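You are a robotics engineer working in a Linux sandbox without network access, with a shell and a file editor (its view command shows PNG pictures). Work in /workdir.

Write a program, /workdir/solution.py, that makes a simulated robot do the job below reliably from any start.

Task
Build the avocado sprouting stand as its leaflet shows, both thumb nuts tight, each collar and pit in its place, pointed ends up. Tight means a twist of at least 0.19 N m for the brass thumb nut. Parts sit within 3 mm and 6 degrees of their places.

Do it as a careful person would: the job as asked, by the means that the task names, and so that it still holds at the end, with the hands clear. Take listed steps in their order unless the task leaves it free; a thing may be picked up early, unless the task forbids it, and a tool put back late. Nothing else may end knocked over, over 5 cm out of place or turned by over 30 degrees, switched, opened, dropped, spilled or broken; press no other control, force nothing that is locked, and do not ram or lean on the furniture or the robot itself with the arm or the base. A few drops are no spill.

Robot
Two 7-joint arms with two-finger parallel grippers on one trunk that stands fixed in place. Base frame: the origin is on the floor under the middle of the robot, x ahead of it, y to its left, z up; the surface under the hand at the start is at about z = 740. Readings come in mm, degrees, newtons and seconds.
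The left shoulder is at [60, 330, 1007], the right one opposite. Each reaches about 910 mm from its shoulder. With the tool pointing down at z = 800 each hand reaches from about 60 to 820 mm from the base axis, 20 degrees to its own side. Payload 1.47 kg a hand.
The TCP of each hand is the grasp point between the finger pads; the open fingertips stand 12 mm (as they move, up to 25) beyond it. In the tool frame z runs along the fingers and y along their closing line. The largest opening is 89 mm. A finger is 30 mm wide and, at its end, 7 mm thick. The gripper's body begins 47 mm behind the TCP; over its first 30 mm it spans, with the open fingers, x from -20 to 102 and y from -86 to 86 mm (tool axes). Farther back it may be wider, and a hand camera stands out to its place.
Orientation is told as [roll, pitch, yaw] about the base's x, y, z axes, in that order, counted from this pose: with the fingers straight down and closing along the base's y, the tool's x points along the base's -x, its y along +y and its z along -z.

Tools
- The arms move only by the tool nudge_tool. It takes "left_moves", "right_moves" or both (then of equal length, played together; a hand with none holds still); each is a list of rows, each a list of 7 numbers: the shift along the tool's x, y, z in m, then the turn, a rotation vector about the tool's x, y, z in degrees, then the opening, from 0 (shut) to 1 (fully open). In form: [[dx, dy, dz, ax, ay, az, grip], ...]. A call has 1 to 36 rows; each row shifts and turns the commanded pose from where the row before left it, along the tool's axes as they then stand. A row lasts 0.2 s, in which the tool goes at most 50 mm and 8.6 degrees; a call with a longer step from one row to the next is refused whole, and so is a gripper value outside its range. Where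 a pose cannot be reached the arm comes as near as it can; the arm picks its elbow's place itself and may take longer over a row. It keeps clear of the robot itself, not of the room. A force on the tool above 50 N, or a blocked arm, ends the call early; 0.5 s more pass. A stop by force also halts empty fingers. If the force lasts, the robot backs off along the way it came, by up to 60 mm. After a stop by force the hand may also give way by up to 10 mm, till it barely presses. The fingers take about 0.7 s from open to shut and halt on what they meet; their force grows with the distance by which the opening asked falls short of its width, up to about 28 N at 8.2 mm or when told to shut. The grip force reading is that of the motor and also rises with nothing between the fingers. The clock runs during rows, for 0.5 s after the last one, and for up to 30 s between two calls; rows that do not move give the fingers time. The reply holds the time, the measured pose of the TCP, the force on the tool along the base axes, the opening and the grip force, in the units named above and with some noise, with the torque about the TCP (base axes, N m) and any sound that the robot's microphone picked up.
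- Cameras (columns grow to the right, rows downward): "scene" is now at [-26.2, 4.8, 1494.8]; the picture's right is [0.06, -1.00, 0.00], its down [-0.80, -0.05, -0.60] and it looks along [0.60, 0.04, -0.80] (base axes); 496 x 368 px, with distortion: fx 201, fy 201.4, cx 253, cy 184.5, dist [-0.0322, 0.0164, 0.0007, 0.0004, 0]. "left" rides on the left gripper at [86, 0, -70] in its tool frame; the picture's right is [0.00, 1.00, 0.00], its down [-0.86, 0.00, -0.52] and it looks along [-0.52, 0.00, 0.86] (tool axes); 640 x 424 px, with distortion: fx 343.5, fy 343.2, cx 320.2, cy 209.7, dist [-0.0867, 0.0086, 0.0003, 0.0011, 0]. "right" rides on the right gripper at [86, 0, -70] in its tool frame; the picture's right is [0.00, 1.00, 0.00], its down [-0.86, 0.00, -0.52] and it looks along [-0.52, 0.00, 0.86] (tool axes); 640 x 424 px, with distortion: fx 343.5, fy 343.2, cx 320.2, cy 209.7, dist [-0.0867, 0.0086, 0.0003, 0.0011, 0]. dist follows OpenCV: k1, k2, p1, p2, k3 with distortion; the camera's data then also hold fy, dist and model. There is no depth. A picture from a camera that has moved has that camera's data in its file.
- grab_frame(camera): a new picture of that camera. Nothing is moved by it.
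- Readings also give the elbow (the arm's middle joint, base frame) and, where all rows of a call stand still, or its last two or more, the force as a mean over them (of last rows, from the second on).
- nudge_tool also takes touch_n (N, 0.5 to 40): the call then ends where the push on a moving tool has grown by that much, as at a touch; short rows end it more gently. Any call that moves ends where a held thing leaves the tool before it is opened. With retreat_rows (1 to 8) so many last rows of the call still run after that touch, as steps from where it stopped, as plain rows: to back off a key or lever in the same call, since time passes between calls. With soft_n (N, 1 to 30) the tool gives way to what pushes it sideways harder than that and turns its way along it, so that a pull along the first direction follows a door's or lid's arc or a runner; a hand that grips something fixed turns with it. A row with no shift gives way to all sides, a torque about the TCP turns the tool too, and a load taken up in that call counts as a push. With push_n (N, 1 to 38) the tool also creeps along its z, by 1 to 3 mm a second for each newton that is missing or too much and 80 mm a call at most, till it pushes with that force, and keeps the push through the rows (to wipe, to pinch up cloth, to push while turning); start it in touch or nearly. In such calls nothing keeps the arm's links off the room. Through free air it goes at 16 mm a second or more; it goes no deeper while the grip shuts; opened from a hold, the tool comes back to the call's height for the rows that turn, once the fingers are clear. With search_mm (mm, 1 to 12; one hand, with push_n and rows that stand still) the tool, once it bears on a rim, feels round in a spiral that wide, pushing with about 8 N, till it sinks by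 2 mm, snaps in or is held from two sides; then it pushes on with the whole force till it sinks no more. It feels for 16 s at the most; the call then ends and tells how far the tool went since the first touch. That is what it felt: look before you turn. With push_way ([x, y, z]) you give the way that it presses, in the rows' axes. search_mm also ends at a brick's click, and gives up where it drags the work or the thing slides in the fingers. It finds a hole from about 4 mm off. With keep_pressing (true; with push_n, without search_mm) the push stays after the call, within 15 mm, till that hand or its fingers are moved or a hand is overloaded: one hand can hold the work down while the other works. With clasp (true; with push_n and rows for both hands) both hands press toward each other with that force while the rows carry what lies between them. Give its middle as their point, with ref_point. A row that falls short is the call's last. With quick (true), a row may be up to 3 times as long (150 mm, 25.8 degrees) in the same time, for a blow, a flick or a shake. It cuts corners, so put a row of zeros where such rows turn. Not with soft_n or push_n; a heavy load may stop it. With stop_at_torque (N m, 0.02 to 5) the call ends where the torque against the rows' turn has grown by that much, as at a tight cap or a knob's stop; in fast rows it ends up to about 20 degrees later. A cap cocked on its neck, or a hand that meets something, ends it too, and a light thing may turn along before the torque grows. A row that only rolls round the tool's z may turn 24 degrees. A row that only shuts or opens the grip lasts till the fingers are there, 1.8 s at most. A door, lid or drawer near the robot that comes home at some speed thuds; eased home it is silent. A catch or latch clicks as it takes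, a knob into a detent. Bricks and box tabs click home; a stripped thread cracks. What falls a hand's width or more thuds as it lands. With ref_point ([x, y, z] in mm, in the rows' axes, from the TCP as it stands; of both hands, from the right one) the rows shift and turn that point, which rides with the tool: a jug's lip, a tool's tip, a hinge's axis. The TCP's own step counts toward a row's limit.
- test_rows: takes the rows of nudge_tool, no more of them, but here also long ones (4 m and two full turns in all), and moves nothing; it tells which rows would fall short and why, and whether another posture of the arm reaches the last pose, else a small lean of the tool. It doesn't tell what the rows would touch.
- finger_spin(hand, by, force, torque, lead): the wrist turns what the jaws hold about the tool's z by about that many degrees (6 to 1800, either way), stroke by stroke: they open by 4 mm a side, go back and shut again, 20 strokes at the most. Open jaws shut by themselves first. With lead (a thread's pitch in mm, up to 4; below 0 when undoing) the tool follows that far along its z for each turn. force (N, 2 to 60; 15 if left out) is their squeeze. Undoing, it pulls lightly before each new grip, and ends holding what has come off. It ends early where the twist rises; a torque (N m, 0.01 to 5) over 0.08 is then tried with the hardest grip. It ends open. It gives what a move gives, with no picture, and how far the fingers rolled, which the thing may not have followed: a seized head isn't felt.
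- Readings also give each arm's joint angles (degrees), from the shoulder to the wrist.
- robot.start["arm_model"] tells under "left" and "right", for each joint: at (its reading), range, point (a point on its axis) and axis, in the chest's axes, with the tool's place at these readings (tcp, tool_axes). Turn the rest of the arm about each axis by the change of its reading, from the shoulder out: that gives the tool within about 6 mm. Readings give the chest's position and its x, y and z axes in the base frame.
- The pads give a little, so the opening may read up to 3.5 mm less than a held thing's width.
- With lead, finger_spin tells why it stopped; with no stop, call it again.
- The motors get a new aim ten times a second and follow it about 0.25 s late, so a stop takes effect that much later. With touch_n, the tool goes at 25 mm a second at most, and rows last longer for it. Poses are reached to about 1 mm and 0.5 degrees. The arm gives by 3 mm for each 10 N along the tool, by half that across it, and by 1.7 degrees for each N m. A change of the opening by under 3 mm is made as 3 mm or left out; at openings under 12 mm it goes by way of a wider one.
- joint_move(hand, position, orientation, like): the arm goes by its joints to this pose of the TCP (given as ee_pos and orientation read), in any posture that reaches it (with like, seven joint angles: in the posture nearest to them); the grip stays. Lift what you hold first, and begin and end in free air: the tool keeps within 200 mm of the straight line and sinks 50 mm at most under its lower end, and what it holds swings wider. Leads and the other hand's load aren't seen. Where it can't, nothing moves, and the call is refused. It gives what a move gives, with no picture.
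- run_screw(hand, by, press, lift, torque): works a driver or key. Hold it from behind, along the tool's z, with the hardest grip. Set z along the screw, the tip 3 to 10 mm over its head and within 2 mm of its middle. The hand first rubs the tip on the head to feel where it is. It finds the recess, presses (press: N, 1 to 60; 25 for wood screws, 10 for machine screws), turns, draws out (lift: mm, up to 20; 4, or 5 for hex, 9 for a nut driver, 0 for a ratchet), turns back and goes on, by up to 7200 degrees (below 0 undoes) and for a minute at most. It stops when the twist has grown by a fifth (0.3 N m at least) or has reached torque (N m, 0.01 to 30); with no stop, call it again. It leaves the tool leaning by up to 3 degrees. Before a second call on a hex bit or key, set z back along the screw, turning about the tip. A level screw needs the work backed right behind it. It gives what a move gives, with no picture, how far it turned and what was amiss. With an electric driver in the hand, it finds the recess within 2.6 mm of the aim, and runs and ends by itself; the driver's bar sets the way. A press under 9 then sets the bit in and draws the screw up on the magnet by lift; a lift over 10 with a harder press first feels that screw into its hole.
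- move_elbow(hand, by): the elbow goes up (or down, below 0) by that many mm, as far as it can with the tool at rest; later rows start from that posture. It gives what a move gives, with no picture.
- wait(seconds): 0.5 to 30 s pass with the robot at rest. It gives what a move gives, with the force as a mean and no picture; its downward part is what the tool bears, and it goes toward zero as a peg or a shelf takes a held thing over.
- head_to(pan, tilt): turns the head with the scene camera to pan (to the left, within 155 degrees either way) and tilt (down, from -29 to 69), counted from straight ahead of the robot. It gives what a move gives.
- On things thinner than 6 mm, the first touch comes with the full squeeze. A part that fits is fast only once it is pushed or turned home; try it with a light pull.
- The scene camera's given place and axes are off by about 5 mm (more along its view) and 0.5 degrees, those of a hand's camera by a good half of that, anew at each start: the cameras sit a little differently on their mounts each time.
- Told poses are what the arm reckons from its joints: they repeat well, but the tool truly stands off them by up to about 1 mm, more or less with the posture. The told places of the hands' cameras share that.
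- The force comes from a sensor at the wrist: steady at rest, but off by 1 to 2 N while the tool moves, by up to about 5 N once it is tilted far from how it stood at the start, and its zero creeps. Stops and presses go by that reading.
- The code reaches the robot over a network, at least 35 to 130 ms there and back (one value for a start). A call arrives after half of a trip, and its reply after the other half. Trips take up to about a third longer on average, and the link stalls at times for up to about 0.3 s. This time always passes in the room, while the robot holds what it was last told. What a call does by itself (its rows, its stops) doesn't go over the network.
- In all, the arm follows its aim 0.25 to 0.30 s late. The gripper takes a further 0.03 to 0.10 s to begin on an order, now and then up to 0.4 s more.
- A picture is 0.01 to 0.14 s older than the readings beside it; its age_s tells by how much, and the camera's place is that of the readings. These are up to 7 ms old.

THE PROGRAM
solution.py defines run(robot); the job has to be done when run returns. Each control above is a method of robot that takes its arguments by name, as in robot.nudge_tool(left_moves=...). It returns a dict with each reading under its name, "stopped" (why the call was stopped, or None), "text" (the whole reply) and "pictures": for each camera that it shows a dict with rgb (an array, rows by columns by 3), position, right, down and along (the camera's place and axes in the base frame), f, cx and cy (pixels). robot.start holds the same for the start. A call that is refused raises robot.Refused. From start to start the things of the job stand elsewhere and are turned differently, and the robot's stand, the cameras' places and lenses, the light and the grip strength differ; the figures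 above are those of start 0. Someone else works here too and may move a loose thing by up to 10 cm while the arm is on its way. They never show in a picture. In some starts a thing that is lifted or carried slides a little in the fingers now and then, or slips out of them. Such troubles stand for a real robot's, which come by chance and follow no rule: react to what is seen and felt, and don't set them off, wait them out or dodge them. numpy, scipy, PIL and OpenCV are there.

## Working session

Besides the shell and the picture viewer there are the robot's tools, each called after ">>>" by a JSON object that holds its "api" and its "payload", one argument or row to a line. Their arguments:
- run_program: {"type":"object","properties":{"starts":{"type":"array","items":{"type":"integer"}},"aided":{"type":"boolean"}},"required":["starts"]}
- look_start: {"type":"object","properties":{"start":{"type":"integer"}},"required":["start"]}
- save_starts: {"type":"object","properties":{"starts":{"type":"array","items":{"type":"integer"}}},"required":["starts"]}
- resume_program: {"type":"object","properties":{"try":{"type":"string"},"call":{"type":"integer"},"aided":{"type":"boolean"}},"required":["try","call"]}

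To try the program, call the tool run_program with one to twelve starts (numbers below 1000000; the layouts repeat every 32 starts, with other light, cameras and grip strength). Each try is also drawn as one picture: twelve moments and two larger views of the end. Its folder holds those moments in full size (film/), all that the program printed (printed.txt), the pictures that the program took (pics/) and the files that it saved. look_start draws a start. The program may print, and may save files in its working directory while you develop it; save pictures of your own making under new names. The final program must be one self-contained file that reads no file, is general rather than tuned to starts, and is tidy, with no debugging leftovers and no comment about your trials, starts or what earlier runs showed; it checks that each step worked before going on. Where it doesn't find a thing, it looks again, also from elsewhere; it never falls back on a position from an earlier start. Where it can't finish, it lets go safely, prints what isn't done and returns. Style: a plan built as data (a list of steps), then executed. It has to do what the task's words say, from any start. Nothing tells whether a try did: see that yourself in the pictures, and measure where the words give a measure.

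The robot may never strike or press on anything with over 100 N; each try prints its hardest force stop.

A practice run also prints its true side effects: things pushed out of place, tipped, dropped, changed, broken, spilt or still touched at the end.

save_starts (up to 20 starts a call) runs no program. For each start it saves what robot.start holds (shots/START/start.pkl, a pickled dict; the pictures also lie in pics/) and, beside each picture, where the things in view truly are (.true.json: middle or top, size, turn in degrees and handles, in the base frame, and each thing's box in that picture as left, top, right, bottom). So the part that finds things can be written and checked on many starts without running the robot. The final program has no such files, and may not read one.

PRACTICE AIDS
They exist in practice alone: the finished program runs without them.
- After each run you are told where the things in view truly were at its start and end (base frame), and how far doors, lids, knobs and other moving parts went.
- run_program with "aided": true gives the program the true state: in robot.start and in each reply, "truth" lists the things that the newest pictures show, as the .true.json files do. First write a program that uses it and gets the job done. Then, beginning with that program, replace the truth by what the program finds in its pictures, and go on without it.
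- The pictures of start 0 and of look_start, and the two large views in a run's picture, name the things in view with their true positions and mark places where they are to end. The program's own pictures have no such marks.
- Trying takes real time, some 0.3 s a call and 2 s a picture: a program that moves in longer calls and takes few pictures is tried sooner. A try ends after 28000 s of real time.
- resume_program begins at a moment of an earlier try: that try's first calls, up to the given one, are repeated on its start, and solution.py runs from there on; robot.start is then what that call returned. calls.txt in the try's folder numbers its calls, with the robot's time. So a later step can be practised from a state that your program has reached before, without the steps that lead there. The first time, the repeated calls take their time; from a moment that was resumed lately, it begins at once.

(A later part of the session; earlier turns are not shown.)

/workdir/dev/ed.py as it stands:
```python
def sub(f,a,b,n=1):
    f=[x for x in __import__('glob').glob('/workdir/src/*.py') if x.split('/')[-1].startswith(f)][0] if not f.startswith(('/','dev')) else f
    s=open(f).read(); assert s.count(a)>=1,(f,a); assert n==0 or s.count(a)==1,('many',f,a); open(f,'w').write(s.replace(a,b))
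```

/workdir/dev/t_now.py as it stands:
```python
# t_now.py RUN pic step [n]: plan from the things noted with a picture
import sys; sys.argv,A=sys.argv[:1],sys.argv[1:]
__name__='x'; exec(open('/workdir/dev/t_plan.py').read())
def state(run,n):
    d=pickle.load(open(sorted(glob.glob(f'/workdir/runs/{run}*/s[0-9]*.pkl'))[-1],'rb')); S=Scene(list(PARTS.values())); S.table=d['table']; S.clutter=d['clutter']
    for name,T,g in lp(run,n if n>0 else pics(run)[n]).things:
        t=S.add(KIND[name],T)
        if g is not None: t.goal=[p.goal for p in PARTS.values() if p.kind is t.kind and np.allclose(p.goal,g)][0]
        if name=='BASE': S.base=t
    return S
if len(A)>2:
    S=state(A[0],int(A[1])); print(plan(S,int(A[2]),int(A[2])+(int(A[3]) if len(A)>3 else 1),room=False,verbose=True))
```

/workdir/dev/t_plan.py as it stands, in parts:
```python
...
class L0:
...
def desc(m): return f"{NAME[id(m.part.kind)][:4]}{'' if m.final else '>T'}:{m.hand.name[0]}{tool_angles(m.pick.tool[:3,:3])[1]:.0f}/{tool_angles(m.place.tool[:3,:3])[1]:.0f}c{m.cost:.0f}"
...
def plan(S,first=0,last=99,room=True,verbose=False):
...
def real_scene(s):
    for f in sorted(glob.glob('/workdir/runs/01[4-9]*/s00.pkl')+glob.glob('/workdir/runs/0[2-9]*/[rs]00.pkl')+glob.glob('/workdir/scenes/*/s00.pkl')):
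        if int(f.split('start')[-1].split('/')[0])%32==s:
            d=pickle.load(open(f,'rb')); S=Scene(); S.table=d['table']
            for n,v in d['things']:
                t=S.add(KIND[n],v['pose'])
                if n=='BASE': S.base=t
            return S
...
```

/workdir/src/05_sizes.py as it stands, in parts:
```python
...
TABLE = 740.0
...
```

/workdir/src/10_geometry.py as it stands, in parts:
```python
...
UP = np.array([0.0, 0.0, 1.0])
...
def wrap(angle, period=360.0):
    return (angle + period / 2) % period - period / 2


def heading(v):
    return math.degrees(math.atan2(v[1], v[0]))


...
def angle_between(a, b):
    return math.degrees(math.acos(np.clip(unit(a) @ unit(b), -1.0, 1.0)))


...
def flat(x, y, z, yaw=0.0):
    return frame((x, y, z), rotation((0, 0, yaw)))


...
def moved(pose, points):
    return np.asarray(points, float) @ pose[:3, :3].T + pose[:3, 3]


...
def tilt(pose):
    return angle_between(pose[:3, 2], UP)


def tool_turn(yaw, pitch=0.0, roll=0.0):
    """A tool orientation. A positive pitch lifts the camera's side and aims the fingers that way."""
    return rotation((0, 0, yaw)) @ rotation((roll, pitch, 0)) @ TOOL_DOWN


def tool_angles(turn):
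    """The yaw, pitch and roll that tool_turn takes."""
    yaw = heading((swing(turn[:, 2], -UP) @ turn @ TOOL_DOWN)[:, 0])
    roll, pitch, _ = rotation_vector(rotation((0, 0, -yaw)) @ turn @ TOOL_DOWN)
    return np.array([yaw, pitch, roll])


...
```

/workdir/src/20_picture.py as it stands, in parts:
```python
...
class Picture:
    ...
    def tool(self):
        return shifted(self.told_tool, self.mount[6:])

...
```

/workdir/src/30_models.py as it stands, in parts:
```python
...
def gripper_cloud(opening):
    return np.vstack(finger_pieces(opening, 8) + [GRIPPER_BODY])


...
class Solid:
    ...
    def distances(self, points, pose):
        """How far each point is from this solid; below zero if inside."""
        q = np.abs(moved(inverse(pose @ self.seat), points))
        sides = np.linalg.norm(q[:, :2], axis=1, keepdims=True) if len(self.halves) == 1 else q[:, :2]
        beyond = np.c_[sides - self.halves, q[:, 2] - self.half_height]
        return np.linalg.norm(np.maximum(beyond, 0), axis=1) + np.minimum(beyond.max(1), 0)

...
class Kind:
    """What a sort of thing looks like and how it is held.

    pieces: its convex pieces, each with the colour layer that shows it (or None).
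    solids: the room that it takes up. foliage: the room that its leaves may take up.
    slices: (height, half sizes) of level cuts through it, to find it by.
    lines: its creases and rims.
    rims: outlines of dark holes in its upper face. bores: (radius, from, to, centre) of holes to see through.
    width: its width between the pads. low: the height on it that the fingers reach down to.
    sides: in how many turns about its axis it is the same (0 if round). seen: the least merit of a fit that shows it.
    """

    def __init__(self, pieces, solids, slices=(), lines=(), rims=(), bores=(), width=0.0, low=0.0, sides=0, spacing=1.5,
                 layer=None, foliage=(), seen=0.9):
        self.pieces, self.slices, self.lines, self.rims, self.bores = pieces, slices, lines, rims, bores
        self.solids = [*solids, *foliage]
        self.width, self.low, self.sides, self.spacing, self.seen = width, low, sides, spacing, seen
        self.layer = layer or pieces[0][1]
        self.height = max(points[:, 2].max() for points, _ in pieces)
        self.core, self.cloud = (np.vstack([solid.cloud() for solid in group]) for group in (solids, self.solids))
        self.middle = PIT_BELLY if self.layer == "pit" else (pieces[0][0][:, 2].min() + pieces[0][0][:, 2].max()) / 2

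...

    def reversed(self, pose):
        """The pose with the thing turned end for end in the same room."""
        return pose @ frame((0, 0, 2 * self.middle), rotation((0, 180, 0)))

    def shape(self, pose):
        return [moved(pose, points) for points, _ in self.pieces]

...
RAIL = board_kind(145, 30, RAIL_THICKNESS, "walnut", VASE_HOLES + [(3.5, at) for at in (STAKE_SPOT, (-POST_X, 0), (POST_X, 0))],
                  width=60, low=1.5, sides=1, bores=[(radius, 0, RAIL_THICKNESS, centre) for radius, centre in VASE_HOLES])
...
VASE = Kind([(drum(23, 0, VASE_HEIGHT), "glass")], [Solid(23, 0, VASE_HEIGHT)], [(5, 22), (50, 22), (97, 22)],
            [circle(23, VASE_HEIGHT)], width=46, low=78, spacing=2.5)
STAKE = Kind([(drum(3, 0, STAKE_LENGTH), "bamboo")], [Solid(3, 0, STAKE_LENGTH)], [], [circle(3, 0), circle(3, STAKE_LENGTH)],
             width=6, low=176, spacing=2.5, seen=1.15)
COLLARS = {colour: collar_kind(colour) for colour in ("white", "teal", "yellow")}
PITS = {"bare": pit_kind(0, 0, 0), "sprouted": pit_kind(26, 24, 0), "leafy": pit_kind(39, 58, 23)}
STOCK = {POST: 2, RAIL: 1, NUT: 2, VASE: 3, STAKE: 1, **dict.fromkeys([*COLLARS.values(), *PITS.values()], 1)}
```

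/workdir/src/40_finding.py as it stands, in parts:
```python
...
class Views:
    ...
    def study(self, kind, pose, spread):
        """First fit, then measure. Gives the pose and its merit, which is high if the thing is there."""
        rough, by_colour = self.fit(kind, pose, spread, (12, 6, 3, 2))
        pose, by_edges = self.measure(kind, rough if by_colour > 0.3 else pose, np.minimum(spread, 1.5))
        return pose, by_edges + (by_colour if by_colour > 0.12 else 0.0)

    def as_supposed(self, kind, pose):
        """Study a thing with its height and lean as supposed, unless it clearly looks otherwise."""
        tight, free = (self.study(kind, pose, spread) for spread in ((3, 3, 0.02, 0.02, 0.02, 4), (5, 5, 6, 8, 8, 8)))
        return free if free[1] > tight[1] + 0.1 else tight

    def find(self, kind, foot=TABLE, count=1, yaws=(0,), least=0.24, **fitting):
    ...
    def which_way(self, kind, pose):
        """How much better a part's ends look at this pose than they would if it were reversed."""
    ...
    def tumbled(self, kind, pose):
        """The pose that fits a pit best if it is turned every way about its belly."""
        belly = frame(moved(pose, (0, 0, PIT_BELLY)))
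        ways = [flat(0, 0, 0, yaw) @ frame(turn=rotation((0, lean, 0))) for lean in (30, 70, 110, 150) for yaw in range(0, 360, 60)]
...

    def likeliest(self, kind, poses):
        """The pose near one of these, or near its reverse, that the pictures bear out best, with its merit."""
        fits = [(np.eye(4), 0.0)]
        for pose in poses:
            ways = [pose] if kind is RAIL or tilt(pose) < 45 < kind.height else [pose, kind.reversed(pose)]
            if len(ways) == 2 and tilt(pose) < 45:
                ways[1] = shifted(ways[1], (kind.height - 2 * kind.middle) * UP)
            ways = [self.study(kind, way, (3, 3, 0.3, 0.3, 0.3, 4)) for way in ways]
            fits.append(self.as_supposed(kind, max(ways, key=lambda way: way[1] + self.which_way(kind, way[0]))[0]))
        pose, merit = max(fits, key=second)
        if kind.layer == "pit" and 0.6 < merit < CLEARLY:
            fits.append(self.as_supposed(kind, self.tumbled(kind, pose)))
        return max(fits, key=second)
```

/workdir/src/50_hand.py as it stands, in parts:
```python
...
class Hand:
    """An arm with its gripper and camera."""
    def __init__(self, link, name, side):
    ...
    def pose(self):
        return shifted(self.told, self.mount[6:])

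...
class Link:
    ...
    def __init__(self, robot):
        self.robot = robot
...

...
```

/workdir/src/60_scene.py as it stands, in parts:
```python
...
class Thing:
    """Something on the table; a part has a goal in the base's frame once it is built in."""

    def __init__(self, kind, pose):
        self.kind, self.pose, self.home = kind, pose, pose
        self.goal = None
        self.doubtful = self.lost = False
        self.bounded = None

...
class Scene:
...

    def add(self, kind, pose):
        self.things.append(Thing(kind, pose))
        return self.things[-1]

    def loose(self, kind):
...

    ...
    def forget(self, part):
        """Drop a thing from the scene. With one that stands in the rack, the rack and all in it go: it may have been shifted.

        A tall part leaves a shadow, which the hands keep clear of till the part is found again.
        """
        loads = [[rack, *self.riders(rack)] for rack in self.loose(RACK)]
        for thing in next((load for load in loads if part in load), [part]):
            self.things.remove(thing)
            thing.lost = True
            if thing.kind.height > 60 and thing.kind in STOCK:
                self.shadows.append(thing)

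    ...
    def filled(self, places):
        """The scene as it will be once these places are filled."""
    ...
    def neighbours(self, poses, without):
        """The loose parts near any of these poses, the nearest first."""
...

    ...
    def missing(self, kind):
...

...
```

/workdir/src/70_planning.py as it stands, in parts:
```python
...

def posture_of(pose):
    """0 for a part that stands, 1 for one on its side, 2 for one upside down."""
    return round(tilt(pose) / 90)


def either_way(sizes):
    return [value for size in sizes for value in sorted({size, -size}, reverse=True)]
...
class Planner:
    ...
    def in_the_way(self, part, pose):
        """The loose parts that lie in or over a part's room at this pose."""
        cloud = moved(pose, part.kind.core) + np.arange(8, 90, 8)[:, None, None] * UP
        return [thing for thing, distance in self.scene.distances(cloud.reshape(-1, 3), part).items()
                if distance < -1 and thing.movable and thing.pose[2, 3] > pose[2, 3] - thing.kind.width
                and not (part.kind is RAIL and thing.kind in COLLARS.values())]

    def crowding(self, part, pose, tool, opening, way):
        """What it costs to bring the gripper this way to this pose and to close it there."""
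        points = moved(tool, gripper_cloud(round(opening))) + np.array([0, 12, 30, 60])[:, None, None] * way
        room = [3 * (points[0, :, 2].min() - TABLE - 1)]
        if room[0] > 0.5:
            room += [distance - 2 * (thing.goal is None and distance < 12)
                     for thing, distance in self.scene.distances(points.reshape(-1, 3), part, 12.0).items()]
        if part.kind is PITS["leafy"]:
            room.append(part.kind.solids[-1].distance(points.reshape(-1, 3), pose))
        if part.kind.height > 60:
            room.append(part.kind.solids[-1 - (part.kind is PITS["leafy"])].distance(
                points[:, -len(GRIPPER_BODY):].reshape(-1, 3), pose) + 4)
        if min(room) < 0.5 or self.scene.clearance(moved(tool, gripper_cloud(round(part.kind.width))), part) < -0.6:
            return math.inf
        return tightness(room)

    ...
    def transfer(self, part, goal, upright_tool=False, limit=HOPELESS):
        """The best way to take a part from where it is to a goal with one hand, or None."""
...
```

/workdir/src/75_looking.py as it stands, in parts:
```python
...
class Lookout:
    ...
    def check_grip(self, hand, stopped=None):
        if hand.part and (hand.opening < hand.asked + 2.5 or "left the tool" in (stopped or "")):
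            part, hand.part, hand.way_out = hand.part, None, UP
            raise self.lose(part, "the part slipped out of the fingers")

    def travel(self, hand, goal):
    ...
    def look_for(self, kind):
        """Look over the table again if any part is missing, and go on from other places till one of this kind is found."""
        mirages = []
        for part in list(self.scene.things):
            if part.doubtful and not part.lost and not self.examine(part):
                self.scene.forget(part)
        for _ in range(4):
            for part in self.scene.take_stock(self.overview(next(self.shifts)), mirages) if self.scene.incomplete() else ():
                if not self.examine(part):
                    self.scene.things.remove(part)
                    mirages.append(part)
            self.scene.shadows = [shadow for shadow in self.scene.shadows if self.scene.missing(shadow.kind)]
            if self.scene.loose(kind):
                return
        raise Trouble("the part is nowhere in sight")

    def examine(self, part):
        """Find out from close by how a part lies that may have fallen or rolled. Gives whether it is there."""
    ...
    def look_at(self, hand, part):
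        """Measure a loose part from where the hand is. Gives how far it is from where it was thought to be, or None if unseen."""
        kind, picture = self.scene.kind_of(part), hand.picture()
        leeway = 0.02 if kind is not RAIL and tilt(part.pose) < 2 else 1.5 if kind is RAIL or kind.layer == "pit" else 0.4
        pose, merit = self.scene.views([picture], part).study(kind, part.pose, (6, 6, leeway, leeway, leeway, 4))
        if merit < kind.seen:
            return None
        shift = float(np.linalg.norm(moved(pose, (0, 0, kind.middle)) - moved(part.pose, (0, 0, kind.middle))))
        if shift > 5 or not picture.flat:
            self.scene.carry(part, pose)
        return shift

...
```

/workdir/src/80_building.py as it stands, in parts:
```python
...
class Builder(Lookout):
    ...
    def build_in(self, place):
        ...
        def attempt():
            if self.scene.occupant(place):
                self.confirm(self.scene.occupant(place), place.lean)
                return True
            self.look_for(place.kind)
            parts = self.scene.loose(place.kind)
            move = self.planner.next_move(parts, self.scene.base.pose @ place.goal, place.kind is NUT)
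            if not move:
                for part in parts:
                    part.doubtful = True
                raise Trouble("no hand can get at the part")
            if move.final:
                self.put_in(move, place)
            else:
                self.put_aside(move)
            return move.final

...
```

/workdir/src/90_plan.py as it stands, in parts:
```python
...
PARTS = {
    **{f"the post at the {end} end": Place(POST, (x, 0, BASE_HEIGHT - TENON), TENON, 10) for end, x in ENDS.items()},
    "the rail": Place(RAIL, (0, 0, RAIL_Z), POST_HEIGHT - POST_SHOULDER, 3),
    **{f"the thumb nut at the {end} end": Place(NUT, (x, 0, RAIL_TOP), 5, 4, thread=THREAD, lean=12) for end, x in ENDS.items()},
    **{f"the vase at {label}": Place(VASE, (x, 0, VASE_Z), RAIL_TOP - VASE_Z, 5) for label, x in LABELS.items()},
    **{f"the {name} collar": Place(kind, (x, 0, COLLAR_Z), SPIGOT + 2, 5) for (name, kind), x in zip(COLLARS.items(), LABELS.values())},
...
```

```bash
cd /workdir; python - <<'E'
exec(open('dev/ed.py').read())
# A
sub('75','''            part, hand.part, hand.way_out = hand.part, None, UP
''','''            part, hand.part, hand.way_out = hand.part, None, UP
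            part.pose = hand.pose @ hand.hold
''')
sub('75','''            self.scene.shadows = [shadow for shadow in self.scene.shadows if self.scene.missing(shadow.kind)]
''','''            while self.scene.shadows:
                shadow = self.scene.shadows.pop()
                if self.scene.missing(shadow.kind) and not self.examine(self.scene.add(shadow.kind, shadow.pose, doubtful=True)):
                    self.scene.things.pop()
''')
sub('75','''        """Look over the table again if any part is missing, and go on from other places till one of this kind is found."""''',
'''        """Look over the table again if any part is missing, then closely where it was lost, and go on till one of this kind is found."""''')
sub('60','''    def add(self, kind, pose):
        self.things.append(Thing(kind, pose))
''','''    def add(self, kind, pose, doubtful=False):
        self.things.append(Thing(kind, pose, doubtful))
''')
sub('60','''    def __init__(self, kind, pose):
        self.kind, self.pose, self.home = kind, pose, pose
        self.goal = None
        self.doubtful = self.lost = False
''','''    def __init__(self, kind, pose, doubtful=False):
        self.kind, self.pose, self.home = kind, pose, pose
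        self.goal = None
        self.doubtful, self.lost = doubtful, False
''')
sub('60','''        A tall part leaves a shadow, which the hands keep clear of till the part is found again.''','''        A part leaves a shadow, which the hands keep clear of till the part is found again or that spot has been looked at.''')
sub('60',"if thing.kind.height > 60 and thing.kind in STOCK:","if thing.kind in STOCK:")
# B
sub('30','''    def reversed(self, pose):''','''    def settled(self, pose):
        """The pose in which it rests on the table if it nearly does so at this one; else this pose."""
        posture, middle = posture_of(pose), moved(pose, (0, 0, self.middle))
        rest = flat(*middle[:2], TABLE, heading(pose[:, 2 * (posture == 1)])) @ self.rest(posture)
        near = angle_between(pose[:3, 2], rest[:3, 2]) < 8 and -8 < middle[2] - moved(rest, (0, 0, self.middle))[2] < 3
        return rest if near and self.layer != "pit" and posture else pose

    def reversed(self, pose):''')
sub('70','''def posture_of(pose):
    """0 for a part that stands, 1 for one on its side, 2 for one upside down."""
    return round(tilt(pose) / 90)


''','')
sub('10','''def tool_turn(yaw''','''def posture_of(pose):
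    """0 for a part that stands, 1 for one on its side, 2 for one upside down."""
    return round(tilt(pose) / 90)


def tool_turn(yaw''')
sub('40','''        tight, free = (self.study(kind, pose, spread) for spread in ((3, 3, 0.02, 0.02, 0.02, 4), (5, 5, 6, 8, 8, 8)))
        return free if free[1] > tight[1] + 0.1 else tight
''','''        tight, free = (self.study(kind, kind.settled(pose), spread) for spread in ((3, 3, 0.02, 0.02, 0.02, 4), (5, 5, 6, 8, 8, 8)))
        return free if free[1] > tight[1] + 0.1 and np.vstack(kind.shape(free[0]))[:, 2].min() > TABLE - 3 else tight
''')
# D
sub('40','''            fits.append(self.as_supposed(kind, self.tumbled(kind, pose)))
        return''','''            fits.append(self.as_supposed(kind, self.tumbled(kind, pose)))
        if kind.height < 30 and merit > 0.6 and kind is not RAIL and abs(wrap(tilt(pose), 90)) > 2:
            ways = [self.study(kind, way, (2, 2, 2, 3, 3, 3)) for way in (pose, kind.reversed(pose))]
            return max(ways, key=lambda way: way[1] + self.which_way(kind, way[0]))
        return''')
# C
sub('70','''        """The loose parts that lie in or over a part's room at this pose."""
        cloud = moved(pose, part.kind.core) + np.arange(8, 90, 8)[:, None, None] * UP
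        return [thing for thing, distance in self.scene.distances(cloud.reshape(-1, 3), part).items()
                if distance < -1 and thing.movable''','''        """The loose parts that lie in or over a part's room at this pose. What only touches it where it is does not count."""
        cloud = moved(pose, part.kind.core) + np.arange(0, 90, 8)[:, None, None] * UP
        touching = self.scene.distances(cloud[0], part) if pose is part.pose else {}
        return [thing for thing, distance in self.scene.distances(cloud[1:].reshape(-1, 3), part).items()
                if distance < min(touching.get(thing, 0.0), 0.0) - 1 and thing.movable''')
sub('80','''                for part in parts:
                    part.doubtful = True
''','''                for part in parts + self.scene.neighbours([part.pose for part in parts], None)[:len(parts) + 2]:
                    part.doubtful = True
''')
E
cat > /tmp/t.py <<'E'
import sys; sys.argv=sys.argv[:1]
exec(open('/workdir/dev/t_now.py').read())
for y in (-29,-34):
    S=state('024_start184',87); v=S.loose(VASE)[0]; v.pose=VASE.settled(v.pose); S.loose(COLLARS['teal'])[0].pose[1,3]=y
    print(v.pose[:3,3],plan(S,7,8,room=False,verbose=True))
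E
python /tmp/t.py; cat dev/t_examine.py
for r in 184 189; do grep -n -E "DROP|EXAMINED|TROUBLE|MOVE|STEP|GAVEUP|SITS|LOWER|POISE" runs/024_start$r/log.txt | cut -c1-170 | sed -n "/STEP 14 /,\$p" | head -30; done
```

```text
[718.03  93.42 763.  ] FAIL VASE [1s max 1]
[718.03  93.42 763.  ] BASE>T:r0/0c55[-17.  10.] VASE:r40/-50c89 [22s max 18]
exec(open('/workdir/dev/env.py').read())
def ex(run,ns,name,guess=None):
    P=[lp(run,n) for n in ns]; S=scene_of(P[0]); S.places=list(PARTS.values()); S.table=np.array([[235,-590],[1000,-590],[1000,650],[235,650]],np.float32)
    for t in S.things:
        if t.goal is not None: t.goal=[p.goal for p in PARTS.values() if p.kind is t.kind and np.allclose(p.goal,t.goal)][0]
    part=[t for t in S.things if t.name==name][0]; t0=time.time()
    pose,m=S.search(S.views(P,part),part.kind,part.pose)
    tr=[t for t in P[0].truth if name.lower() in t['name']]
    print(run,ns,'merit %.2f'%m,pose[:3,3].round(1),'mid',moved(pose,(0,0,part.kind.height/2)).round(1),pose[:3,2].round(2),'tilt %.1f'%tilt(pose),[(t['centre'],t['tilt']) for t in tr],'%.0fs'%(time.time()-t0))
if __name__=='__main__':
    ex('019_start135',(115,116,117),'bare'); ex('019_start158',(212,213,214),'STAKE'); ex('019_start158',(232,233,234),'STAKE')
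777:STEP 14 the stake t1362.0 cpu 135
778:  MOVE STAKE [ 716.4 -330.5  751.4] right final=True to [654.3   6.3 746.1] cost 5 [180.  10.  -1.] c2 [-151.   10.    0.] c3
782:TROUBLE the part is not where it was seen
814:EXAMINED STAKE True [ 716.4 -330.3  751.1] [0. 0. 1.] TRUE t1 [719.0, -329.0, 852.0]
815:  MOVE STAKE [ 716.4 -330.3  751.1] right final=True to [654.3   6.3 746.1] cost 5 [-180.    9.    0.] c2 [-151.   10.    0.] c3
827:DROP STAKE [655.1   6.8 889.4]
831:TROUBLE the part slipped out of the fingers
867:EXAMINED STAKE False [ 718.3 -330.2  752. ] [0. 0. 1.] TRUE t97 [522.0, -26.0, 754.0]
933:EXAMINED STAKE True [595.7  42.  765.8] [-0.7 -0.7 -0.1] TRUE t97 [522.0, -26.0, 754.0]
934:  MOVE STAKE [595.7  42.  765.8] left final=False to [360. 300. 743.] cost 101 [43. 13.  0.] c11 [90. 20.  0.] c20
938:TROUBLE the part is not where it was seen
974:EXAMINED STAKE False [ 718.3 -330.2  752. ] [0. 0. 1.] TRUE t97 [522.0, -26.0, 754.0]
1016:EXAMINED STAKE True [595.8  42.1 766.2] [-0.7 -0.7 -0.1] TRUE t97 [522.0, -26.0, 754.0]
1017:  MOVE STAKE [595.8  42.1 766.2] left final=False to [360. 300. 743.] cost 101 [43. 13.  0.] c10 [90. 20.  0.] c20
1035:LOWER STAKE True pecks 0 [-0.1 -0.4  9.2] tilt 0.3
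1064:EXAMINED STAKE True [360.2 296.6 743. ] [-0. -1.  0.] TRUE t90 [359.0, 196.0, 743.0]
1065:  MOVE STAKE [360.2 296.6 743. ] left final=True to [654.3   6.3 746.1] cost 50 [ 90. -30.   0.] c23 [-161.   60.    0.] c27
1083:LOWER STAKE True pecks 0 [ 2.2 -1.  -0.8] tilt 0.2
1089:SITS STAKE True 1 [-0.  -0.1 -0. ] tilt 0.0 [-0.  0.] TRUE t0 [654.0, 7.0, 846.0]
1096:SITS bare True 2 [ 1.2 -0.7  0.5] tilt 0.9 [-0.8  0.4] TRUE t1 [637.0, 124.0, 874.0]
1103:SITS sprouted True 2 [0.  0.4 0.5] tilt 0.7 [ 0.1 -0.7] TRUE t1 [634.0, 46.0, 871.0]
755:STEP 14 the stake t1398.3 cpu 116
756:  MOVE RACK [ 725.2 -300.   740.3] right final=False to [ 725.2 -260.   740.3] cost 55 [-84.   0.  -0.] c3 [-84.   0.  -0.] c3
821:EXAMINED STAKE True [ 754.2 -403.8  744.3] [-0.6 -0.8 -0. ] TRUE t90 [692.0, -482.0, 743.0]
822:  MOVE STAKE [ 754.2 -403.8  744.3] right final=True to [649.6 -49.6 746. ] cost 60 [ 52. -30.   0.] c29 [170.  60.   0.] c31
827:TROUBLE the part is not where it was seen
866:EXAMINED STAKE False [ 734.3 -346.8  752. ] [0. 0. 1.] TRUE t90 [692.0, -482.0, 743.0]
936:EXAMINED STAKE True [ 754.1 -403.5  743.2] [-0.6 -0.8 -0. ] TRUE t90 [692.0, -482.0, 743.0]
937:  MOVE STAKE [ 754.1 -403.5  743.2] right final=True to [649.6 -49.6 746. ] cost 72 [ 51. -30.   0.] c41 [170.  60.   0.] c31
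940:TROUBLE the part is not where it was seen
981:EXAMINED STAKE False [ 734.3 -346.8  752. ] [0. 0. 1.] TRUE t90 [692.0, -482.0, 743.0]
1034:EXAMINED STAKE False [ 665.4 -514.6  737.9] [0.6 0.8 0.1] TRUE t90 [692.0, -482.0, 743.0]
1076:EXAMINED STAKE False [ 655.1 -530.9  743.9] [ 0.6  0.8 -0. ] TRUE t90 [692.0, -482.0, 743.0]
1077:TROUBLE the part is nowhere in sight
1116:EXAMINED STAKE False [ 734.3 -346.8  752. ] [0. 0. 1.] TRUE t90 [692.0, -482.0, 743.0]
1156:EXAMINED STAKE False [ 777.2 -372.9  749.6] [-0.6 -0.8 -0. ] TRUE t90 [692.0, -482.0, 743.0]
1181:TROUBLE the part is nowhere in sight
1222:EXAMINED STAKE False [ 734.3 -346.8  752. ] [0. 0. 1.] TRUE t90 [692.0, -482.0, 743.0]
1262:EXAMINED STAKE True [ 629.9 -560.2  742.5] [0.6 0.8 0. ] TRUE t90 [692.0, -482.0, 743.0]
1263:  MOVE STAKE [ 629.9 -560.2  742.5] right final=False to [ 400. -140.  743.] cost 108 [-128.    0.    0.] c17 [-90.   0.   0.] c15
1275:DROP STAKE [ 497.3 -324.3  812.9]
1278:TROUBLE the part slipped out of the fingers
1314:EXAMINED STAKE False [ 734.3 -346.8  752. ] [0. 0. 1.] TRUE t92 [526.0, -230.0, 746.0]
1354:EXAMINED STAKE True [ 554.4 -132.7  749.9] [-0.3 -1.  -0. ] TRUE t92 [526.0, -230.0, 746.0]
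1355:  MOVE STAKE [ 554.4 -132.7  749.9] right final=True to [649.6 -49.6 746. ] cost 51 [ 74. -32.  -0.] c19 [170.  60.   0.] c31
1376:LOWER STAKE True pecks 1 [ 0.6 -0.6  0.5] tilt 0.1
1382:SITS STAKE True 1 [ 0.4 -0.1 -0. ] tilt 0.0 [-0.  0.] TRUE t0 [650.0, -50.0, 846.0]
1390:SITS bare True 2 [ 0.7 -0.   1. ] tilt 2.1 [-1.9  0.9] TRUE t2 [629.0, 67.0, 874.0]
1395:SITS sprouted True 2 [ 0.4 -1.6  1.2] tilt 1.9 [ 1.9 -0.3] TRUE t2 [630.0, -12.0, 871.0]
1401:SITS leafy True 2 [-1.2 -0.   0.6] tilt 4.1 [ 4.1 -0.6] TRUE t5 [629.0, -87.0, 893.0]
```

```bash
cd /workdir; sed -n '740,775p' runs/024_start189/log.txt | cut -c1-170; sed -n '800,827p;937,940p' runs/024_start189/log.txt | cut -c1-170 | grep -v 'ag0.[0-3]'; sed -n '779,782p;935,938p' runs/024_start184/log.txt | cut -c1-170
```

```text
  #547 t1372 l nudge_ n3  p[616.7 -86.2 892.3] a[169.7  60.4  -0.4] F[-2.7  0.9 -0.6] w34.6  
  #548 t1374 l nudge_ n3  p[616.1 -87.1 891.4] a[170.   60.5   0.1] F[-2.9  0.9 -0.2] w34.6  
  #549 t1375 l nudge_ n3  p[616.5 -86.8 891.3] a[169.4  60.    0.2] F[-3.4  1.3  0.3] w34.6  
  #550 t1376 l nudge_ n3  p[616.9 -86.5 891.9] a[169.9  60.    0.1] F[-3.7  0.4 -0.4] w34.6  
  #551 t1378 l nudge_ n3  p[616.8 -86.4 891.5] a[169.7  60.4  -0.5] F[-3.5  1.  -0.6] w34.6  
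  #552 t1379 l nudge_ n3  p[616.5 -86.2 891.4] a[169.9  60.    0.1] F[-3.4  0.7 -0.2] w34.6  
POISE True [0.01, 0.09, 0.5] lean [0.3 0.2] seat [628.4 -88.5 852.5] nominal [0.4 0.3]
  #553 t1380 l nudge_ n2  p[616.4 -86.2 891.5] a[169.9  60.    0.1] F[-3.5  0.5  0.1] w57.8  
  #554 t1381 l nudge_ n3  p[569.4 -78.2 919.2] a[169.9  60.    0.1] F[-3.3  0.7 -0.2] w57.8  
  #555 t1386 l nudge_ n20  p[ 340.4  469.8 1070. ] a[-160.4   15.     0.1] F[-2.1 -1.1  0.1] w57.8  q[ 41 -68 -37 138 -44  90  36]
  #556 t1391 r nudge_ n22  p[ 628.4  -88.4 1004.4] a[-46.9 -20.1  -0.4] F[-0.7 -0.2 -0.8] w88.4  q[  50   26  -26   82   -9   69 -104]
  #558 t1398 r nudge_ n30  p[ 628.4  -88.4 1004.4] a[ 92.8 -20.    0.2] F[-0.8 -0.2 -0.1] w88.4  q[ 53  34 -53  79  47  82  84]
    meas STAND p[176, 177] ag0.89 at[628.8 -10.5 740. ] d[ 0.6  0.3 -0. ] r[-0.  0.  0.]
    study leafy p[176, 177] ag1.84 at[627.4 -88.4 853. ] d[-1.1  0.1  0.5] r[0.4 4.  0. ]
SITS leafy True 2 [-1.2  0.1  0.5] tilt 4.1 [ 4.  -0.4] TRUE t5 [629.0, -87.0, 893.0]
STEP 14 the stake t1398.3 cpu 116
  MOVE RACK [ 725.2 -300.   740.3] right final=False to [ 725.2 -260.   740.3] cost 55 [-84.   0.  -0.] c3 [-84.   0.  -0.] c3
  #560 t1417 r nudge_ n28  p[ 725.9 -300.7  859.7] a[-84.1   0.1   0.2] F[-0.9  0.2  0. ] w73.6  q[  19   48  -27   68   21   68 -104]
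    study RACK p[178] ag1.25 at[ 724.4 -299.   740.4] d[-0.8  1.   0. ] r[-0.  -0.  -0.3]
  #562 t1418 r nudge_ n1  p[ 724.9 -298.9  843.8] a[-84.1   0.1   0.2] F[-0.7  0.  -0.2] w73.6  
  #563 t1420 r nudge_ n1 {'touch_n': 6} p[ 724.4 -299.5  802.1] a[-84.1  -0.3   0. ] F[-0.9  0.3 -0.1] w73.6  
    study RACK p[179] ag1.00 at[ 724.2 -299.1  740.4] d[-0.2 -0.1  0. ] r[-0.   0.   0.1]
  #565 t1422 r nudge_ n2  p[ 724.4 -299.4  802.4] a[-84.1  -0.3   0. ] F[-2.4  0.2  0.4] w52.1  
  #566 t1425 r nudge_ n10 {'touch_n': 15} p[ 724.6 -259.9  802.4] a[-84.1  -0.3   0. ] F[-0.9 -0.2 -0.4] w52.1  q[  22   53  -26   70   23   62 -101]
  #567 t1427 r nudge_ n2  p[ 724.5 -258.4  802.1] a[-84.1  -0.3   0. ] F[-0.8  0.1 -0.4] w72.9  
  #568 t1429 r nudge_ n3  p[ 724.2 -259.5  857. ] a[-84.1  -0.3   0. ] F[-1.  -0.1 -0.8] w72.9  
    study RACK p[180] ag1.25 at[ 725.5 -261.3  740.4] d[ 1.1 -1.7  0. ] r[-0.  -0.   0.1]
  #570 t1431 r nudge_ n8  p[ 710.2 -459.6  808.1] a[-91.2   0.1  -0.1] F[-0.6  0.2 -0.3] w88.8  q[   7   52  -29   72   26   63 -113]
  #572 t1435 r nudge_ n15  p[ 709.8 -459.4  807.8] a[168.5   0.1  -0.1] F[-0.6 -0.2 -0.5] w88.8  q[ 16  58 -45  71  41  67 -19]
  #574 t1439 r nudge_ n14  p[ 412.1 -329.7 1046.2] a[179.8  31.1   0.1] F[-0.8 -0.3 -0.9] w88.8  q[ 36 -57 -28 153 -38  53  30]
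  #575 t1440 r joint_ n0  p[ 412.1 -329.8 1045.1] a[-180.    31.1    0.2] F[-0.8  0.2 -0.5] w88.8  
  #576 t1446 r nudge_ n22  p[ 710.8 -459.2  808.9] a[68.9 -0.3  0.1] F[-0.7  0.  -0.8] w88.8  q[-19  49  12  72 -10  60 105]
    study STAKE p[181, 182, 183] ag0.00 at[649.7 -38.6 761.9] d[0. 0. 0.] r[0. 0. 0.]
    study STAKE p[181, 182, 183] ag0.00 at[644.2 -40.  761.9] d[0. 0. 0.] r[0. 0. 0.]
    study STAKE p[181, 182, 183] ag0.00 at[640.1 -44.1 762. ] d[0. 0. 0.] r[0. 0. 0.]
    study STAKE p[181, 182, 183] ag0.00 at[638.6 -49.6 762. ] d[0. 0. 0.] r[0. 0. 0.]
    study STAKE p[184, 185, 186] ag1.38 at[ 629.8 -560.4  742.7] d[-6.3 -8.5  0.7] r[-0.   0.  -0.1]
    study STAKE p[184, 185, 186] ag1.38 at[ 754.2 -403.8  744.3] d[-6.5 -8.3  0.8] r[-0.   0.  -0.1]
    study STAKE p[184, 185, 186] ag1.38 at[ 754.2 -403.8  744.3] d[ 0. -0.  0.] r[ 0. -0.  0.]
    study STAKE p[184, 185, 186] ag1.39 at[ 754.2 -403.8  744.3] d[ 0. -0.  0.] r[-0.  0.  0.]
    study STAKE p[184, 185, 186] ag1.07 at[ 787.4 -361.9  744.4] d[-2.2 -2.9 -0.2] r[ 0.1 -0.1  0. ]
    study STAKE p[184, 185, 186] ag1.07 at[ 663.1 -518.6  743.8] d[-2.3 -2.9  0.1] r[ 0.1 -0.1  0. ]
    study STAKE p[184, 185, 186] ag1.04 at[ 659.5 -523.   743.8] d[-3.4 -4.4 -0. ] r[-0.  0. -0.]
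    study STAKE p[184, 185, 186] ag1.07 at[ 661.7 -520.3  743.7] d[-1.3 -1.7  0. ] r[ 0. -0. -0.]
EXAMINED STAKE True [ 754.2 -403.8  744.3] [-0.6 -0.8 -0. ] TRUE t90 [692.0, -482.0, 743.0]
  MOVE STAKE [ 754.2 -403.8  744.3] right final=True to [649.6 -49.6 746. ] cost 60 [ 52. -30.   0.] c29 [170.  60.   0.] c31
  #584 t1468 r nudge_ n18  p[ 410.9 -330.2 1046.1] a[179.7  31.2  -0.4] F[-0.7  0.6 -0.8] w27.7  q[-59 -70  38 151  58  71 -44]
  #585 t1470 r joint_ n0  p[ 412.2 -330.  1045.9] a[-180.    30.9   -0.1] F[-0.6  0.  -0.3] w27.7  
  #586 t1475 r nudge_ n24  p[ 643.9 -543.6  825.2] a[ 51.8 -30.4  -0.1] F[-0.7 -0.1 -0.4] w27.7  q[-32  36   4  95  37  50  75]
    study STAKE p[187] ag1.08 at[ 751.8 -406.4  743.9] d[-2.4 -2.6  0.1] r[-0.1  0.1 -0. ]
TROUBLE the part is not where it was seen
  MOVE STAKE [ 754.1 -403.5  743.2] right final=True to [649.6 -49.6 746. ] cost 72 [ 51. -30.   0.] c41 [170.  60.   0.] c31
  #650 t1623 r nudge_ n7  p[ 644.1 -542.5  825.3] a[ 51.3 -30.   -0.2] F[-0.5  0.4 -0.7] w28.1  
    study STAKE p[213] ag1.03 at[ 753.8 -404.1  743. ] d[-0.1 -0.8 -0.1] r[-0.   0.   0.1]
TROUBLE the part is not where it was seen
  #545 t1367 l nudge_ n18  p[ 340.5  470.  1068.7] a[-160.5   15.1    0. ] F[ 0.4 -0.2  0.1] w88.5  q[ 29 -60 -34 139 -36  82  27]
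  #546 t1371 r nudge_ n12  p[ 714.1 -332.4 1010.5] a[179.8  10.2  -0.7] F[-0.4 -0.2  0.2] w28.5  q[-6 28  7 75 -3 67  2]
    study STAKE p[185] ag0.79 at[ 714.2 -327.5  751.4] d[-2.2  3.1  0. ] r[-0. -0. -0.]
TROUBLE the part is not where it was seen
  #644 t1557 r nudge_ n18  p[ 340.1 -470.2 1069.2] a[160.4  15.   -0.1] F[-0.5  0.2 -0.2] w88.8  q[ 31 -62 -34 139 -37  83  29]
  #645 t1562 l nudge_ n26  p[525.5 -23.8 835.1] a[42.6 13.4  0.2] F[ 0.9 -0.9  0.4] w28.5  q[  70   45  -50   91   49   71 -132]
    study STAKE p[225] ag1.15 at[596.1  42.  763.7] d[-0.   0.2 -0.1] r[-0.4  0.5 -0.1]
TROUBLE the part is not where it was seen
```

```bash
cd /workdir; grep -n "STEP 1[12]" runs/024_start189/log.txt; sed -n '/STEP 12/,/EXAMINED/p' runs/024_start189/log.txt | cut -c1-190 | head -14; grep -h "fingers rolled" runs/02[014]_*/log.txt | awk '{print $3, ($0 ~ /stopped/ ? "T":"-")}' | tr '\n' ' ' | cut -c1-1500
```

```text
422:STEP 11 the bare pit t847.0 cpu 45
458:STEP 12 the sprouted pit t898.7 cpu 47
STEP 12 the sprouted pit t898.7 cpu 47
  MOVE sprouted [ 729.6 -349.5  788. ] right final=True to [629.  -10.5 852.5] cost 33 [-105.   10.    0.] c20 [-165.   10.   -0.] c14
  #325 t905 l nudge_ n16  p[ 339.2  469.7 1071. ] a[-160.1   14.7   -0.3] F[-1.4 -1.   1. ] w88.4  q[ 24 -57 -31 140 -32  80  24]
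  #326 t909 r nudge_ n17  p[ 731.9 -340.3  880. ] a[-105.     9.9   -0.1] F[-0.4 -0.1 -0.8] w57.8  q[ 12  47 -26  67  30  70 -92]
    study sprouted p[99] ag1.80 at[ 729.4 -349.9  788. ] d[-0.2 -0.4  0. ] r[ 0. -0.  0.]
  #328 t910 r nudge_ n1  p[ 733.1 -341.8  868.4] a[-105.     9.8    0.1] F[ 0.1 -0.1  2.8] w57.8  
  #329 t912 r nudge_ n1 {'touch_n': 6} p[ 733.  -341.9  866.7] a[-105.     9.7    0.3] F[-0.2 -0.3 -0.8] w57.8 STOP row 1: touch 
TROUBLE the hand met something on the way down
  #330 t913 r nudge_ n3  p[ 731.9 -342.3  921.7] a[-105.1    9.8   -0.2] F[ 0.   0.  -0.5] w57.8  
  #331 t917 r nudge_ n16  p[ 339.6 -471.7 1070.4] a[159.9  15.1  -0.3] F[ 0.   0.  -0.5] w57.8  q[ -1 -49 -19 141 -16  71   8]
       right joints allow a turn about the tool's z of: [260.0, -240.0] | heard: thud M [-0.02, -0.02, 0.01]
  #332 t919 l nudge_ n5  p[ 431.2  439.4 1045.9] a[-179.9   30.6   -0.1] F[-2.1 -0.2  0.8] w88.4  
  #334 t920 l nudge_ n5  p[ 411.7  329.5 1045.4] a[179.8  30.8  -0.4] F[-2.2 -0.4  0.8] w88.4  
  #335 t922 l joint_ n0  p[ 412.1  330.2 1046. ] a[179.8  30.8  -0.3] F[-2.3 -0.3  1.1] w88.4  
| T 1090.0 - 900.0 - 204.0 T | T 1060.0 - 180.0 T | T 1070.0 - 900.0 - 211.0 T 1090.0 - 900.0 - 203.0 T | T 1080.0 - 900.0 - 196.0 T 1080.0 - 900.0 - 206.0 T | T 1050.0 - 940.0 - 196.0 T 1080.0 - 900.0 - 182.0 T | T 1070.0 - 910.0 - 183.0 T 1070.0 - 900.0 - 206.0 T | T 1080.0 - 900.0 - 206.0 T 1060.0 - 900.0 - 206.0 T | T 1080.0 - 900.0 - 189.0 T 1070.0 - 920.0 - 598.0 - 1.0 T | T 1070.0 - 900.0 - 206.0 T 1080.0 - 890.0 - 207.0 T | T 1070.0 - 1080.0 - 21.0 T 1090.0 - 900.0 - 363.0 T | T 1060.0 - 920.0 - 223.0 T 1080.0 - 900.0 - 321.0 T | T 1060.0 - 910.0 - 227.0 T 1070.0 - 900.0 - 215.0 T | T 1060.0 - 930.0 - 203.0 T 1060.0 - 900.0 - 207.0 T | T 1070.0 - 900.0 - 674.0 -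 830.0 - 720.0 - 798.0 T 1070.0 - 900.0 - 594.0 T | T 1080.0 - 900.0 - 184.0 T 1080.0 - 900.0 - 206.0 T | T 1090.0 - 890.0 - 234.0 T 1070.0 - 900.0 - 234.0 T | T 1060.0 - 910.0 - 207.0 T 1090.0 - 900.0 - 597.0 - 173.0 T | T 1090.0 - 900.0 - 204.0 T 1080.0 - 890.0 - 423.0 T | T 1090.0 - 900.0 - 203.0 T 1090.0 - 890.0 - 205.0 T | T 1090.0 - 900.0 - 204.0 T 1070.0 - 900.0 - 227.0 T 
```

```bash
cd /workdir; python - <<'E'
exec(open('dev/ed.py').read())
sub('70','''            room += [distance - 2 * (thing.goal is None and distance < 12)
                     for thing, distance in self.scene.distances(points.reshape(-1, 3), part, 12.0).items()]
''','''            room += [distance - thing.kind.play * (thing.goal is None)
                     for thing, distance in self.scene.distances(points.reshape(-1, 3), part, 19.0).items()]
''')
sub('30','''    sides: in how many turns about its axis it is the same (0 if round). seen: the least merit of a fit that shows it.
''','''    sides: in how many turns about its axis it is the same (0 if round). play: how far off it may be while it is loose.
    seen: the least merit of a fit that shows it; glimpsed: the same where it is expected.
''')
sub('30','layer=None, foliage=(), seen=0.9):','layer=None, foliage=(), play=2.0, seen=0.9, glimpsed=0.9):')
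sub('30','''        self.width, self.low, self.sides, self.spacing, self.seen = width, low, sides, spacing, seen
''','''        self.width, self.low, self.sides, self.spacing = width, low, sides, spacing
        self.play, self.seen, self.glimpsed = play, seen, glimpsed
''')
sub('30','spacing=2.5, seen=1.15)','spacing=2.5, play=7.0, seen=1.15, glimpsed=0.7)')
sub('75','''        if merit < kind.seen:
            return None''','''        if merit < kind.glimpsed:
            return None''')
E
(python dev/t_plan.py $(seq 0 2 31) > /tmp/a.txt &  python dev/t_plan.py $(seq 1 2 31) > /tmp/b.txt; wait); sort -n /tmp/a.txt /tmp/b.txt | cut -c1-220
```

```text
0 R leaf:r-24/70c66 [5s max 1]
1 R leaf>T:l7/10c86 leaf:r-30/60c58 [10s max 4]
2 R leaf:r-34/60c58 [6s max 1]
3 R ROOM leaf>T:l5/-5c138 leaf:l-30/60c58 STAK:l60/60c61 [16s max 1]
4 R ROOM RACK>T:r0/0c142[-40.   0.] ROOM leaf>T:r10/10c205 leaf:l-30/60c59 [78s max 1]
5 R RAIL:l15/15c72 leaf:r29/-60c76 [10s max 5]
6 R leaf>T:r19/20c96 leaf:r-30/60c57 [13s max 8]
7 R noteal RACK>T:r-0/-0c23[-35.  20.] leaf>T:r13/20c93 leaf:l-30/60c60 [37s max 27]
8 R RACK>T:r-0/-0c26[ 0. 20.] leaf:r-26/70c75 [30s max 21]
9 R ROOM leaf>T:r-19/-10c144 leaf:r-30/60c58 [63s max 1]
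10 R FAIL leafy [5s max 1]
11 R leaf:r-24/70c69 [5s max 1]
12 R leaf:r-23/70c68 STAK:r60/60c76 [7s max 3]
13 R ROOM BASE>T:l0/0c18[-40.   0.] RACK>T:r0/0c23[-20.   0.] leaf>T:r8/10c97 leaf:r-30/60c57 [89s max 10]
14 R ROOM RACK>T:r0/0c37[ 20. -35.] leaf>T:r7/10c88 leaf:r-30/60c57 [89s max 6]
15 R ROOM RACK>T:r0/0c69[-40.   0.] ROOM leaf>T:r8/10c128 leaf:r-30/60c57 [59s max 1]
16 R ROOM BASE>T:r15/15c47[20.  0.] NUT>T:l30/30c45 leaf:r26/-70c92 [10s max 5]
17 R leaf>T:r27/30c115 leaf:r-30/60c57 [16s max 8]
18 R nowhite RACK>T:r-0/-0c21[-20.   0.] leaf>T:r6/10c105 leaf:r-30/60c58 [64s max 52]
19 R RACK>T:r-0/-0c32[-17.  10.] leaf>T:r-14/-10c97 leaf:r-30/60c58 [64s max 53]
20 R NUT>T:r10/10c49 leaf>T:r-4/10c100 leaf:r-30/60c57 [13s max 7]
21 R noNUT leaf>T:r-15/-5c85 leaf:r-30/60c57 [10s max 6]
22 R nowhite RACK>T:r0/0c48[-20.  35.] leaf:r34/-60c83 [32s max 22]
23 R noPOST noPOST noRAIL noNUT noVASE noVASE noVASE nowhite leaf>T:l-6/-12c60 nobare leaf:l-20/70c83 noSTAKE [47s max 26]
24 R leaf:r-23/70c66 [6s max 1]
25 R leaf>T:r6/10c80 leaf:r-30/60c58 [11s max 5]
26 R leaf:r-33/60c64 [5s max 1]
27 R whit>T:r10/10c37 leaf:r-32/60c63 STAK:r30/30c113 [13s max 7]
28 R leaf>T:l16/20c104 leaf:r-30/60c58 [12s max 7]
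29 R leaf>T:r23/20c128 leaf:l-30/60c58 [14s max 9]
30 R whit>T:r20/20c68 spro:r-40/-40c59 leaf:r-24/70c66 STAK:r60/60c121 [14s max 8]
31 R STAK>T:r60/-30c161 leaf>T:r-6/-10c115 leaf:r-30/60c58 STAK:r-30/60c59 [104s max 92]
```

```bash
cd /workdir; cat > /tmp/t.py <<'E'
import sys; sys.argv=sys.argv[:1]
exec(open('/workdir/dev/t_now.py').read())
for s in range(32):
    S=real_scene(s)
    if not S.loose(STAKE) or not S.loose(PITS['sprouted']): continue
    pl=list(PARTS.values()); row=[]
    for play in (2,5,7):
        STAKE.play=play; PL=Planner(S,[Hand(L0,'left',1),Hand(L0,'right',-1)])
        with S.filled(pl[:12]):
            m=PL.transfer(S.loose(PITS['sprouted'])[0],S.base.pose@pl[12].goal)
            if m:
                pts=moved(m.pick.tool,gripper_cloud(round(m.pick.opening)))+np.array([0,12,30,60])[:,None,None]*m.pick.way
                d=STAKE.solids[0].distance(pts.reshape(-1,3),S.loose(STAKE)[0].pose)
        row.append(f"{desc(m)} y{tool_angles(m.pick.tool[:3,:3])[0]:.0f} d{d:.1f}" if m else 'none')
    print(s,row,flush=True)
E
python /tmp/t.py
```

```text
0 ['spro:r20/20c30 y123 d7.1', 'spro:r20/20c40 y123 d7.1', 'spro:r-30/-30c42 y-72 d18.7']
1 ['spro:r20/20c32 y121 d6.5', 'spro:r-30/-30c42 y-74 d19.1', 'spro:r-30/-30c42 y-74 d19.1']
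2 ['spro:r20/20c32 y113 d6.2', 'spro:r-30/-30c41 y-97 d23.8', 'spro:r-30/-30c41 y-97 d23.8']
3 ['spro:r20/20c32 y128 d6.2', 'spro:r-30/-30c43 y-82 d23.7', 'spro:r-30/-30c43 y-82 d23.7']
4 ['spro:r20/20c31 y128 d6.7', 'spro:r-30/-30c42 y-67 d19.0', 'spro:r-30/-30c42 y-67 d19.0']
5 ['spro:r20/20c32 y116 d6.3', 'spro:r-30/-30c40 y-109 d19.4', 'spro:r-30/-30c40 y-109 d19.4']
6 ['spro:r20/20c31 y124 d6.4', 'spro:r-30/-30c41 y-86 d23.6', 'spro:r-30/-30c41 y-86 d23.6']
7 ['spro:r20/20c30 y110 d7.0', 'spro:r-30/-30c40 y-100 d22.7', 'spro:r-30/-30c40 y-100 d22.7']
8 ['spro:r20/20c30 y116 d6.9', 'spro:r-30/-30c41 y-94 d22.9', 'spro:r-30/-30c41 y-94 d22.9']
9 ['spro:r20/20c30 y120 d7.1', 'spro:r20/20c40 y120 d7.1', 'spro:r-30/-30c42 y-75 d18.7']
10 ['spro:r20/20c32 y122 d6.6', 'spro:r-30/-30c42 y-73 d19.0', 'spro:r-30/-30c42 y-73 d19.0']
11 ['spro:r20/20c33 y117 d5.9', 'spro:r-30/-30c41 y-93 d24.3', 'spro:r-30/-30c41 y-93 d24.3']
12 ['spro:r20/20c32 y120 d6.2', 'spro:r-30/-30c45 y-90 d22.6', 'spro:r-30/-30c45 y-90 d22.6']
13 ['spro:r20/20c33 y119 d5.8', 'spro:r-30/-30c42 y-76 d19.4', 'spro:r-30/-30c42 y-76 d19.4']
14 ['spro:r20/20c30 y123 d6.8', 'spro:r-30/-30c41 y-87 d23.1', 'spro:r-30/-30c41 y-87 d23.1']
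15 ['spro:r20/20c35 y120 d5.3', 'spro:r-30/-30c42 y-75 d19.9', 'spro:r-30/-30c42 y-75 d19.9']
16 ['spro:r20/20c32 y120 d5.9', 'spro:r-30/-30c40 y-90 d22.1', 'spro:r-30/-30c40 y-90 d22.1']
17 ['spro:r20/20c29 y120 d7.2', 'spro:r20/20c39 y120 d7.2', 'spro:r-30/-30c40 y-90 d22.7']
18 ['spro:r20/20c31 y120 d6.2', 'spro:r-30/-30c41 y-90 d22.6', 'spro:r-30/-30c41 y-90 d22.6']
19 ['spro:r20/20c32 y121 d6.1', 'spro:r-30/-30c41 y-89 d23.7', 'spro:r-30/-30c41 y-89 d23.7']
20 ['spro:r20/20c32 y150 d5.8', 'spro:r-30/-30c41 y-75 d21.6', 'spro:r-30/-30c41 y-75 d21.6']
21 ['spro:r20/20c31 y120 d6.5', 'spro:r-30/-30c41 y-90 d23.0', 'spro:r-30/-30c41 y-90 d23.0']
22 ['spro:r20/20c34 y120 d5.9', 'spro:r-30/-30c43 y-75 d19.4', 'spro:r-30/-30c43 y-75 d19.4']
24 ['spro:r20/20c30 y120 d7.0', 'spro:r20/20c41 y120 d7.0', 'spro:r-30/-30c41 y-90 d23.2']
25 ['spro:r20/20c29 y120 d7.2', 'spro:r20/20c40 y120 d7.2', 'spro:r-30/-30c41 y-75 d18.6']
26 ['spro:r10/10c33 y-120 d4.6', 'spro:r-30/-30c41 y-75 d21.0', 'spro:r-30/-30c41 y-75 d21.0']
27 ['spro:r20/20c34 y120 d5.8', 'spro:r-30/-30c43 y-75 d19.5', 'spro:r-30/-30c43 y-75 d19.5']
28 ['spro:r20/20c32 y120 d6.1', 'spro:r-30/-30c42 y-75 d18.7', 'spro:r-30/-30c42 y-75 d18.7']
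29 ['spro:r20/20c30 y126 d6.8', 'spro:r-30/-30c41 y-84 d23.2', 'spro:r-30/-30c41 y-84 d23.2']
30 ['spro:r20/20c35 y120 d6.1', 'spro:r20/20c54 y120 d6.1', 'spro:r-40/-40c59 y-75 d21.8']
31 ['spro:l40/40c86 y135 d2.6', 'none', 'none']
```

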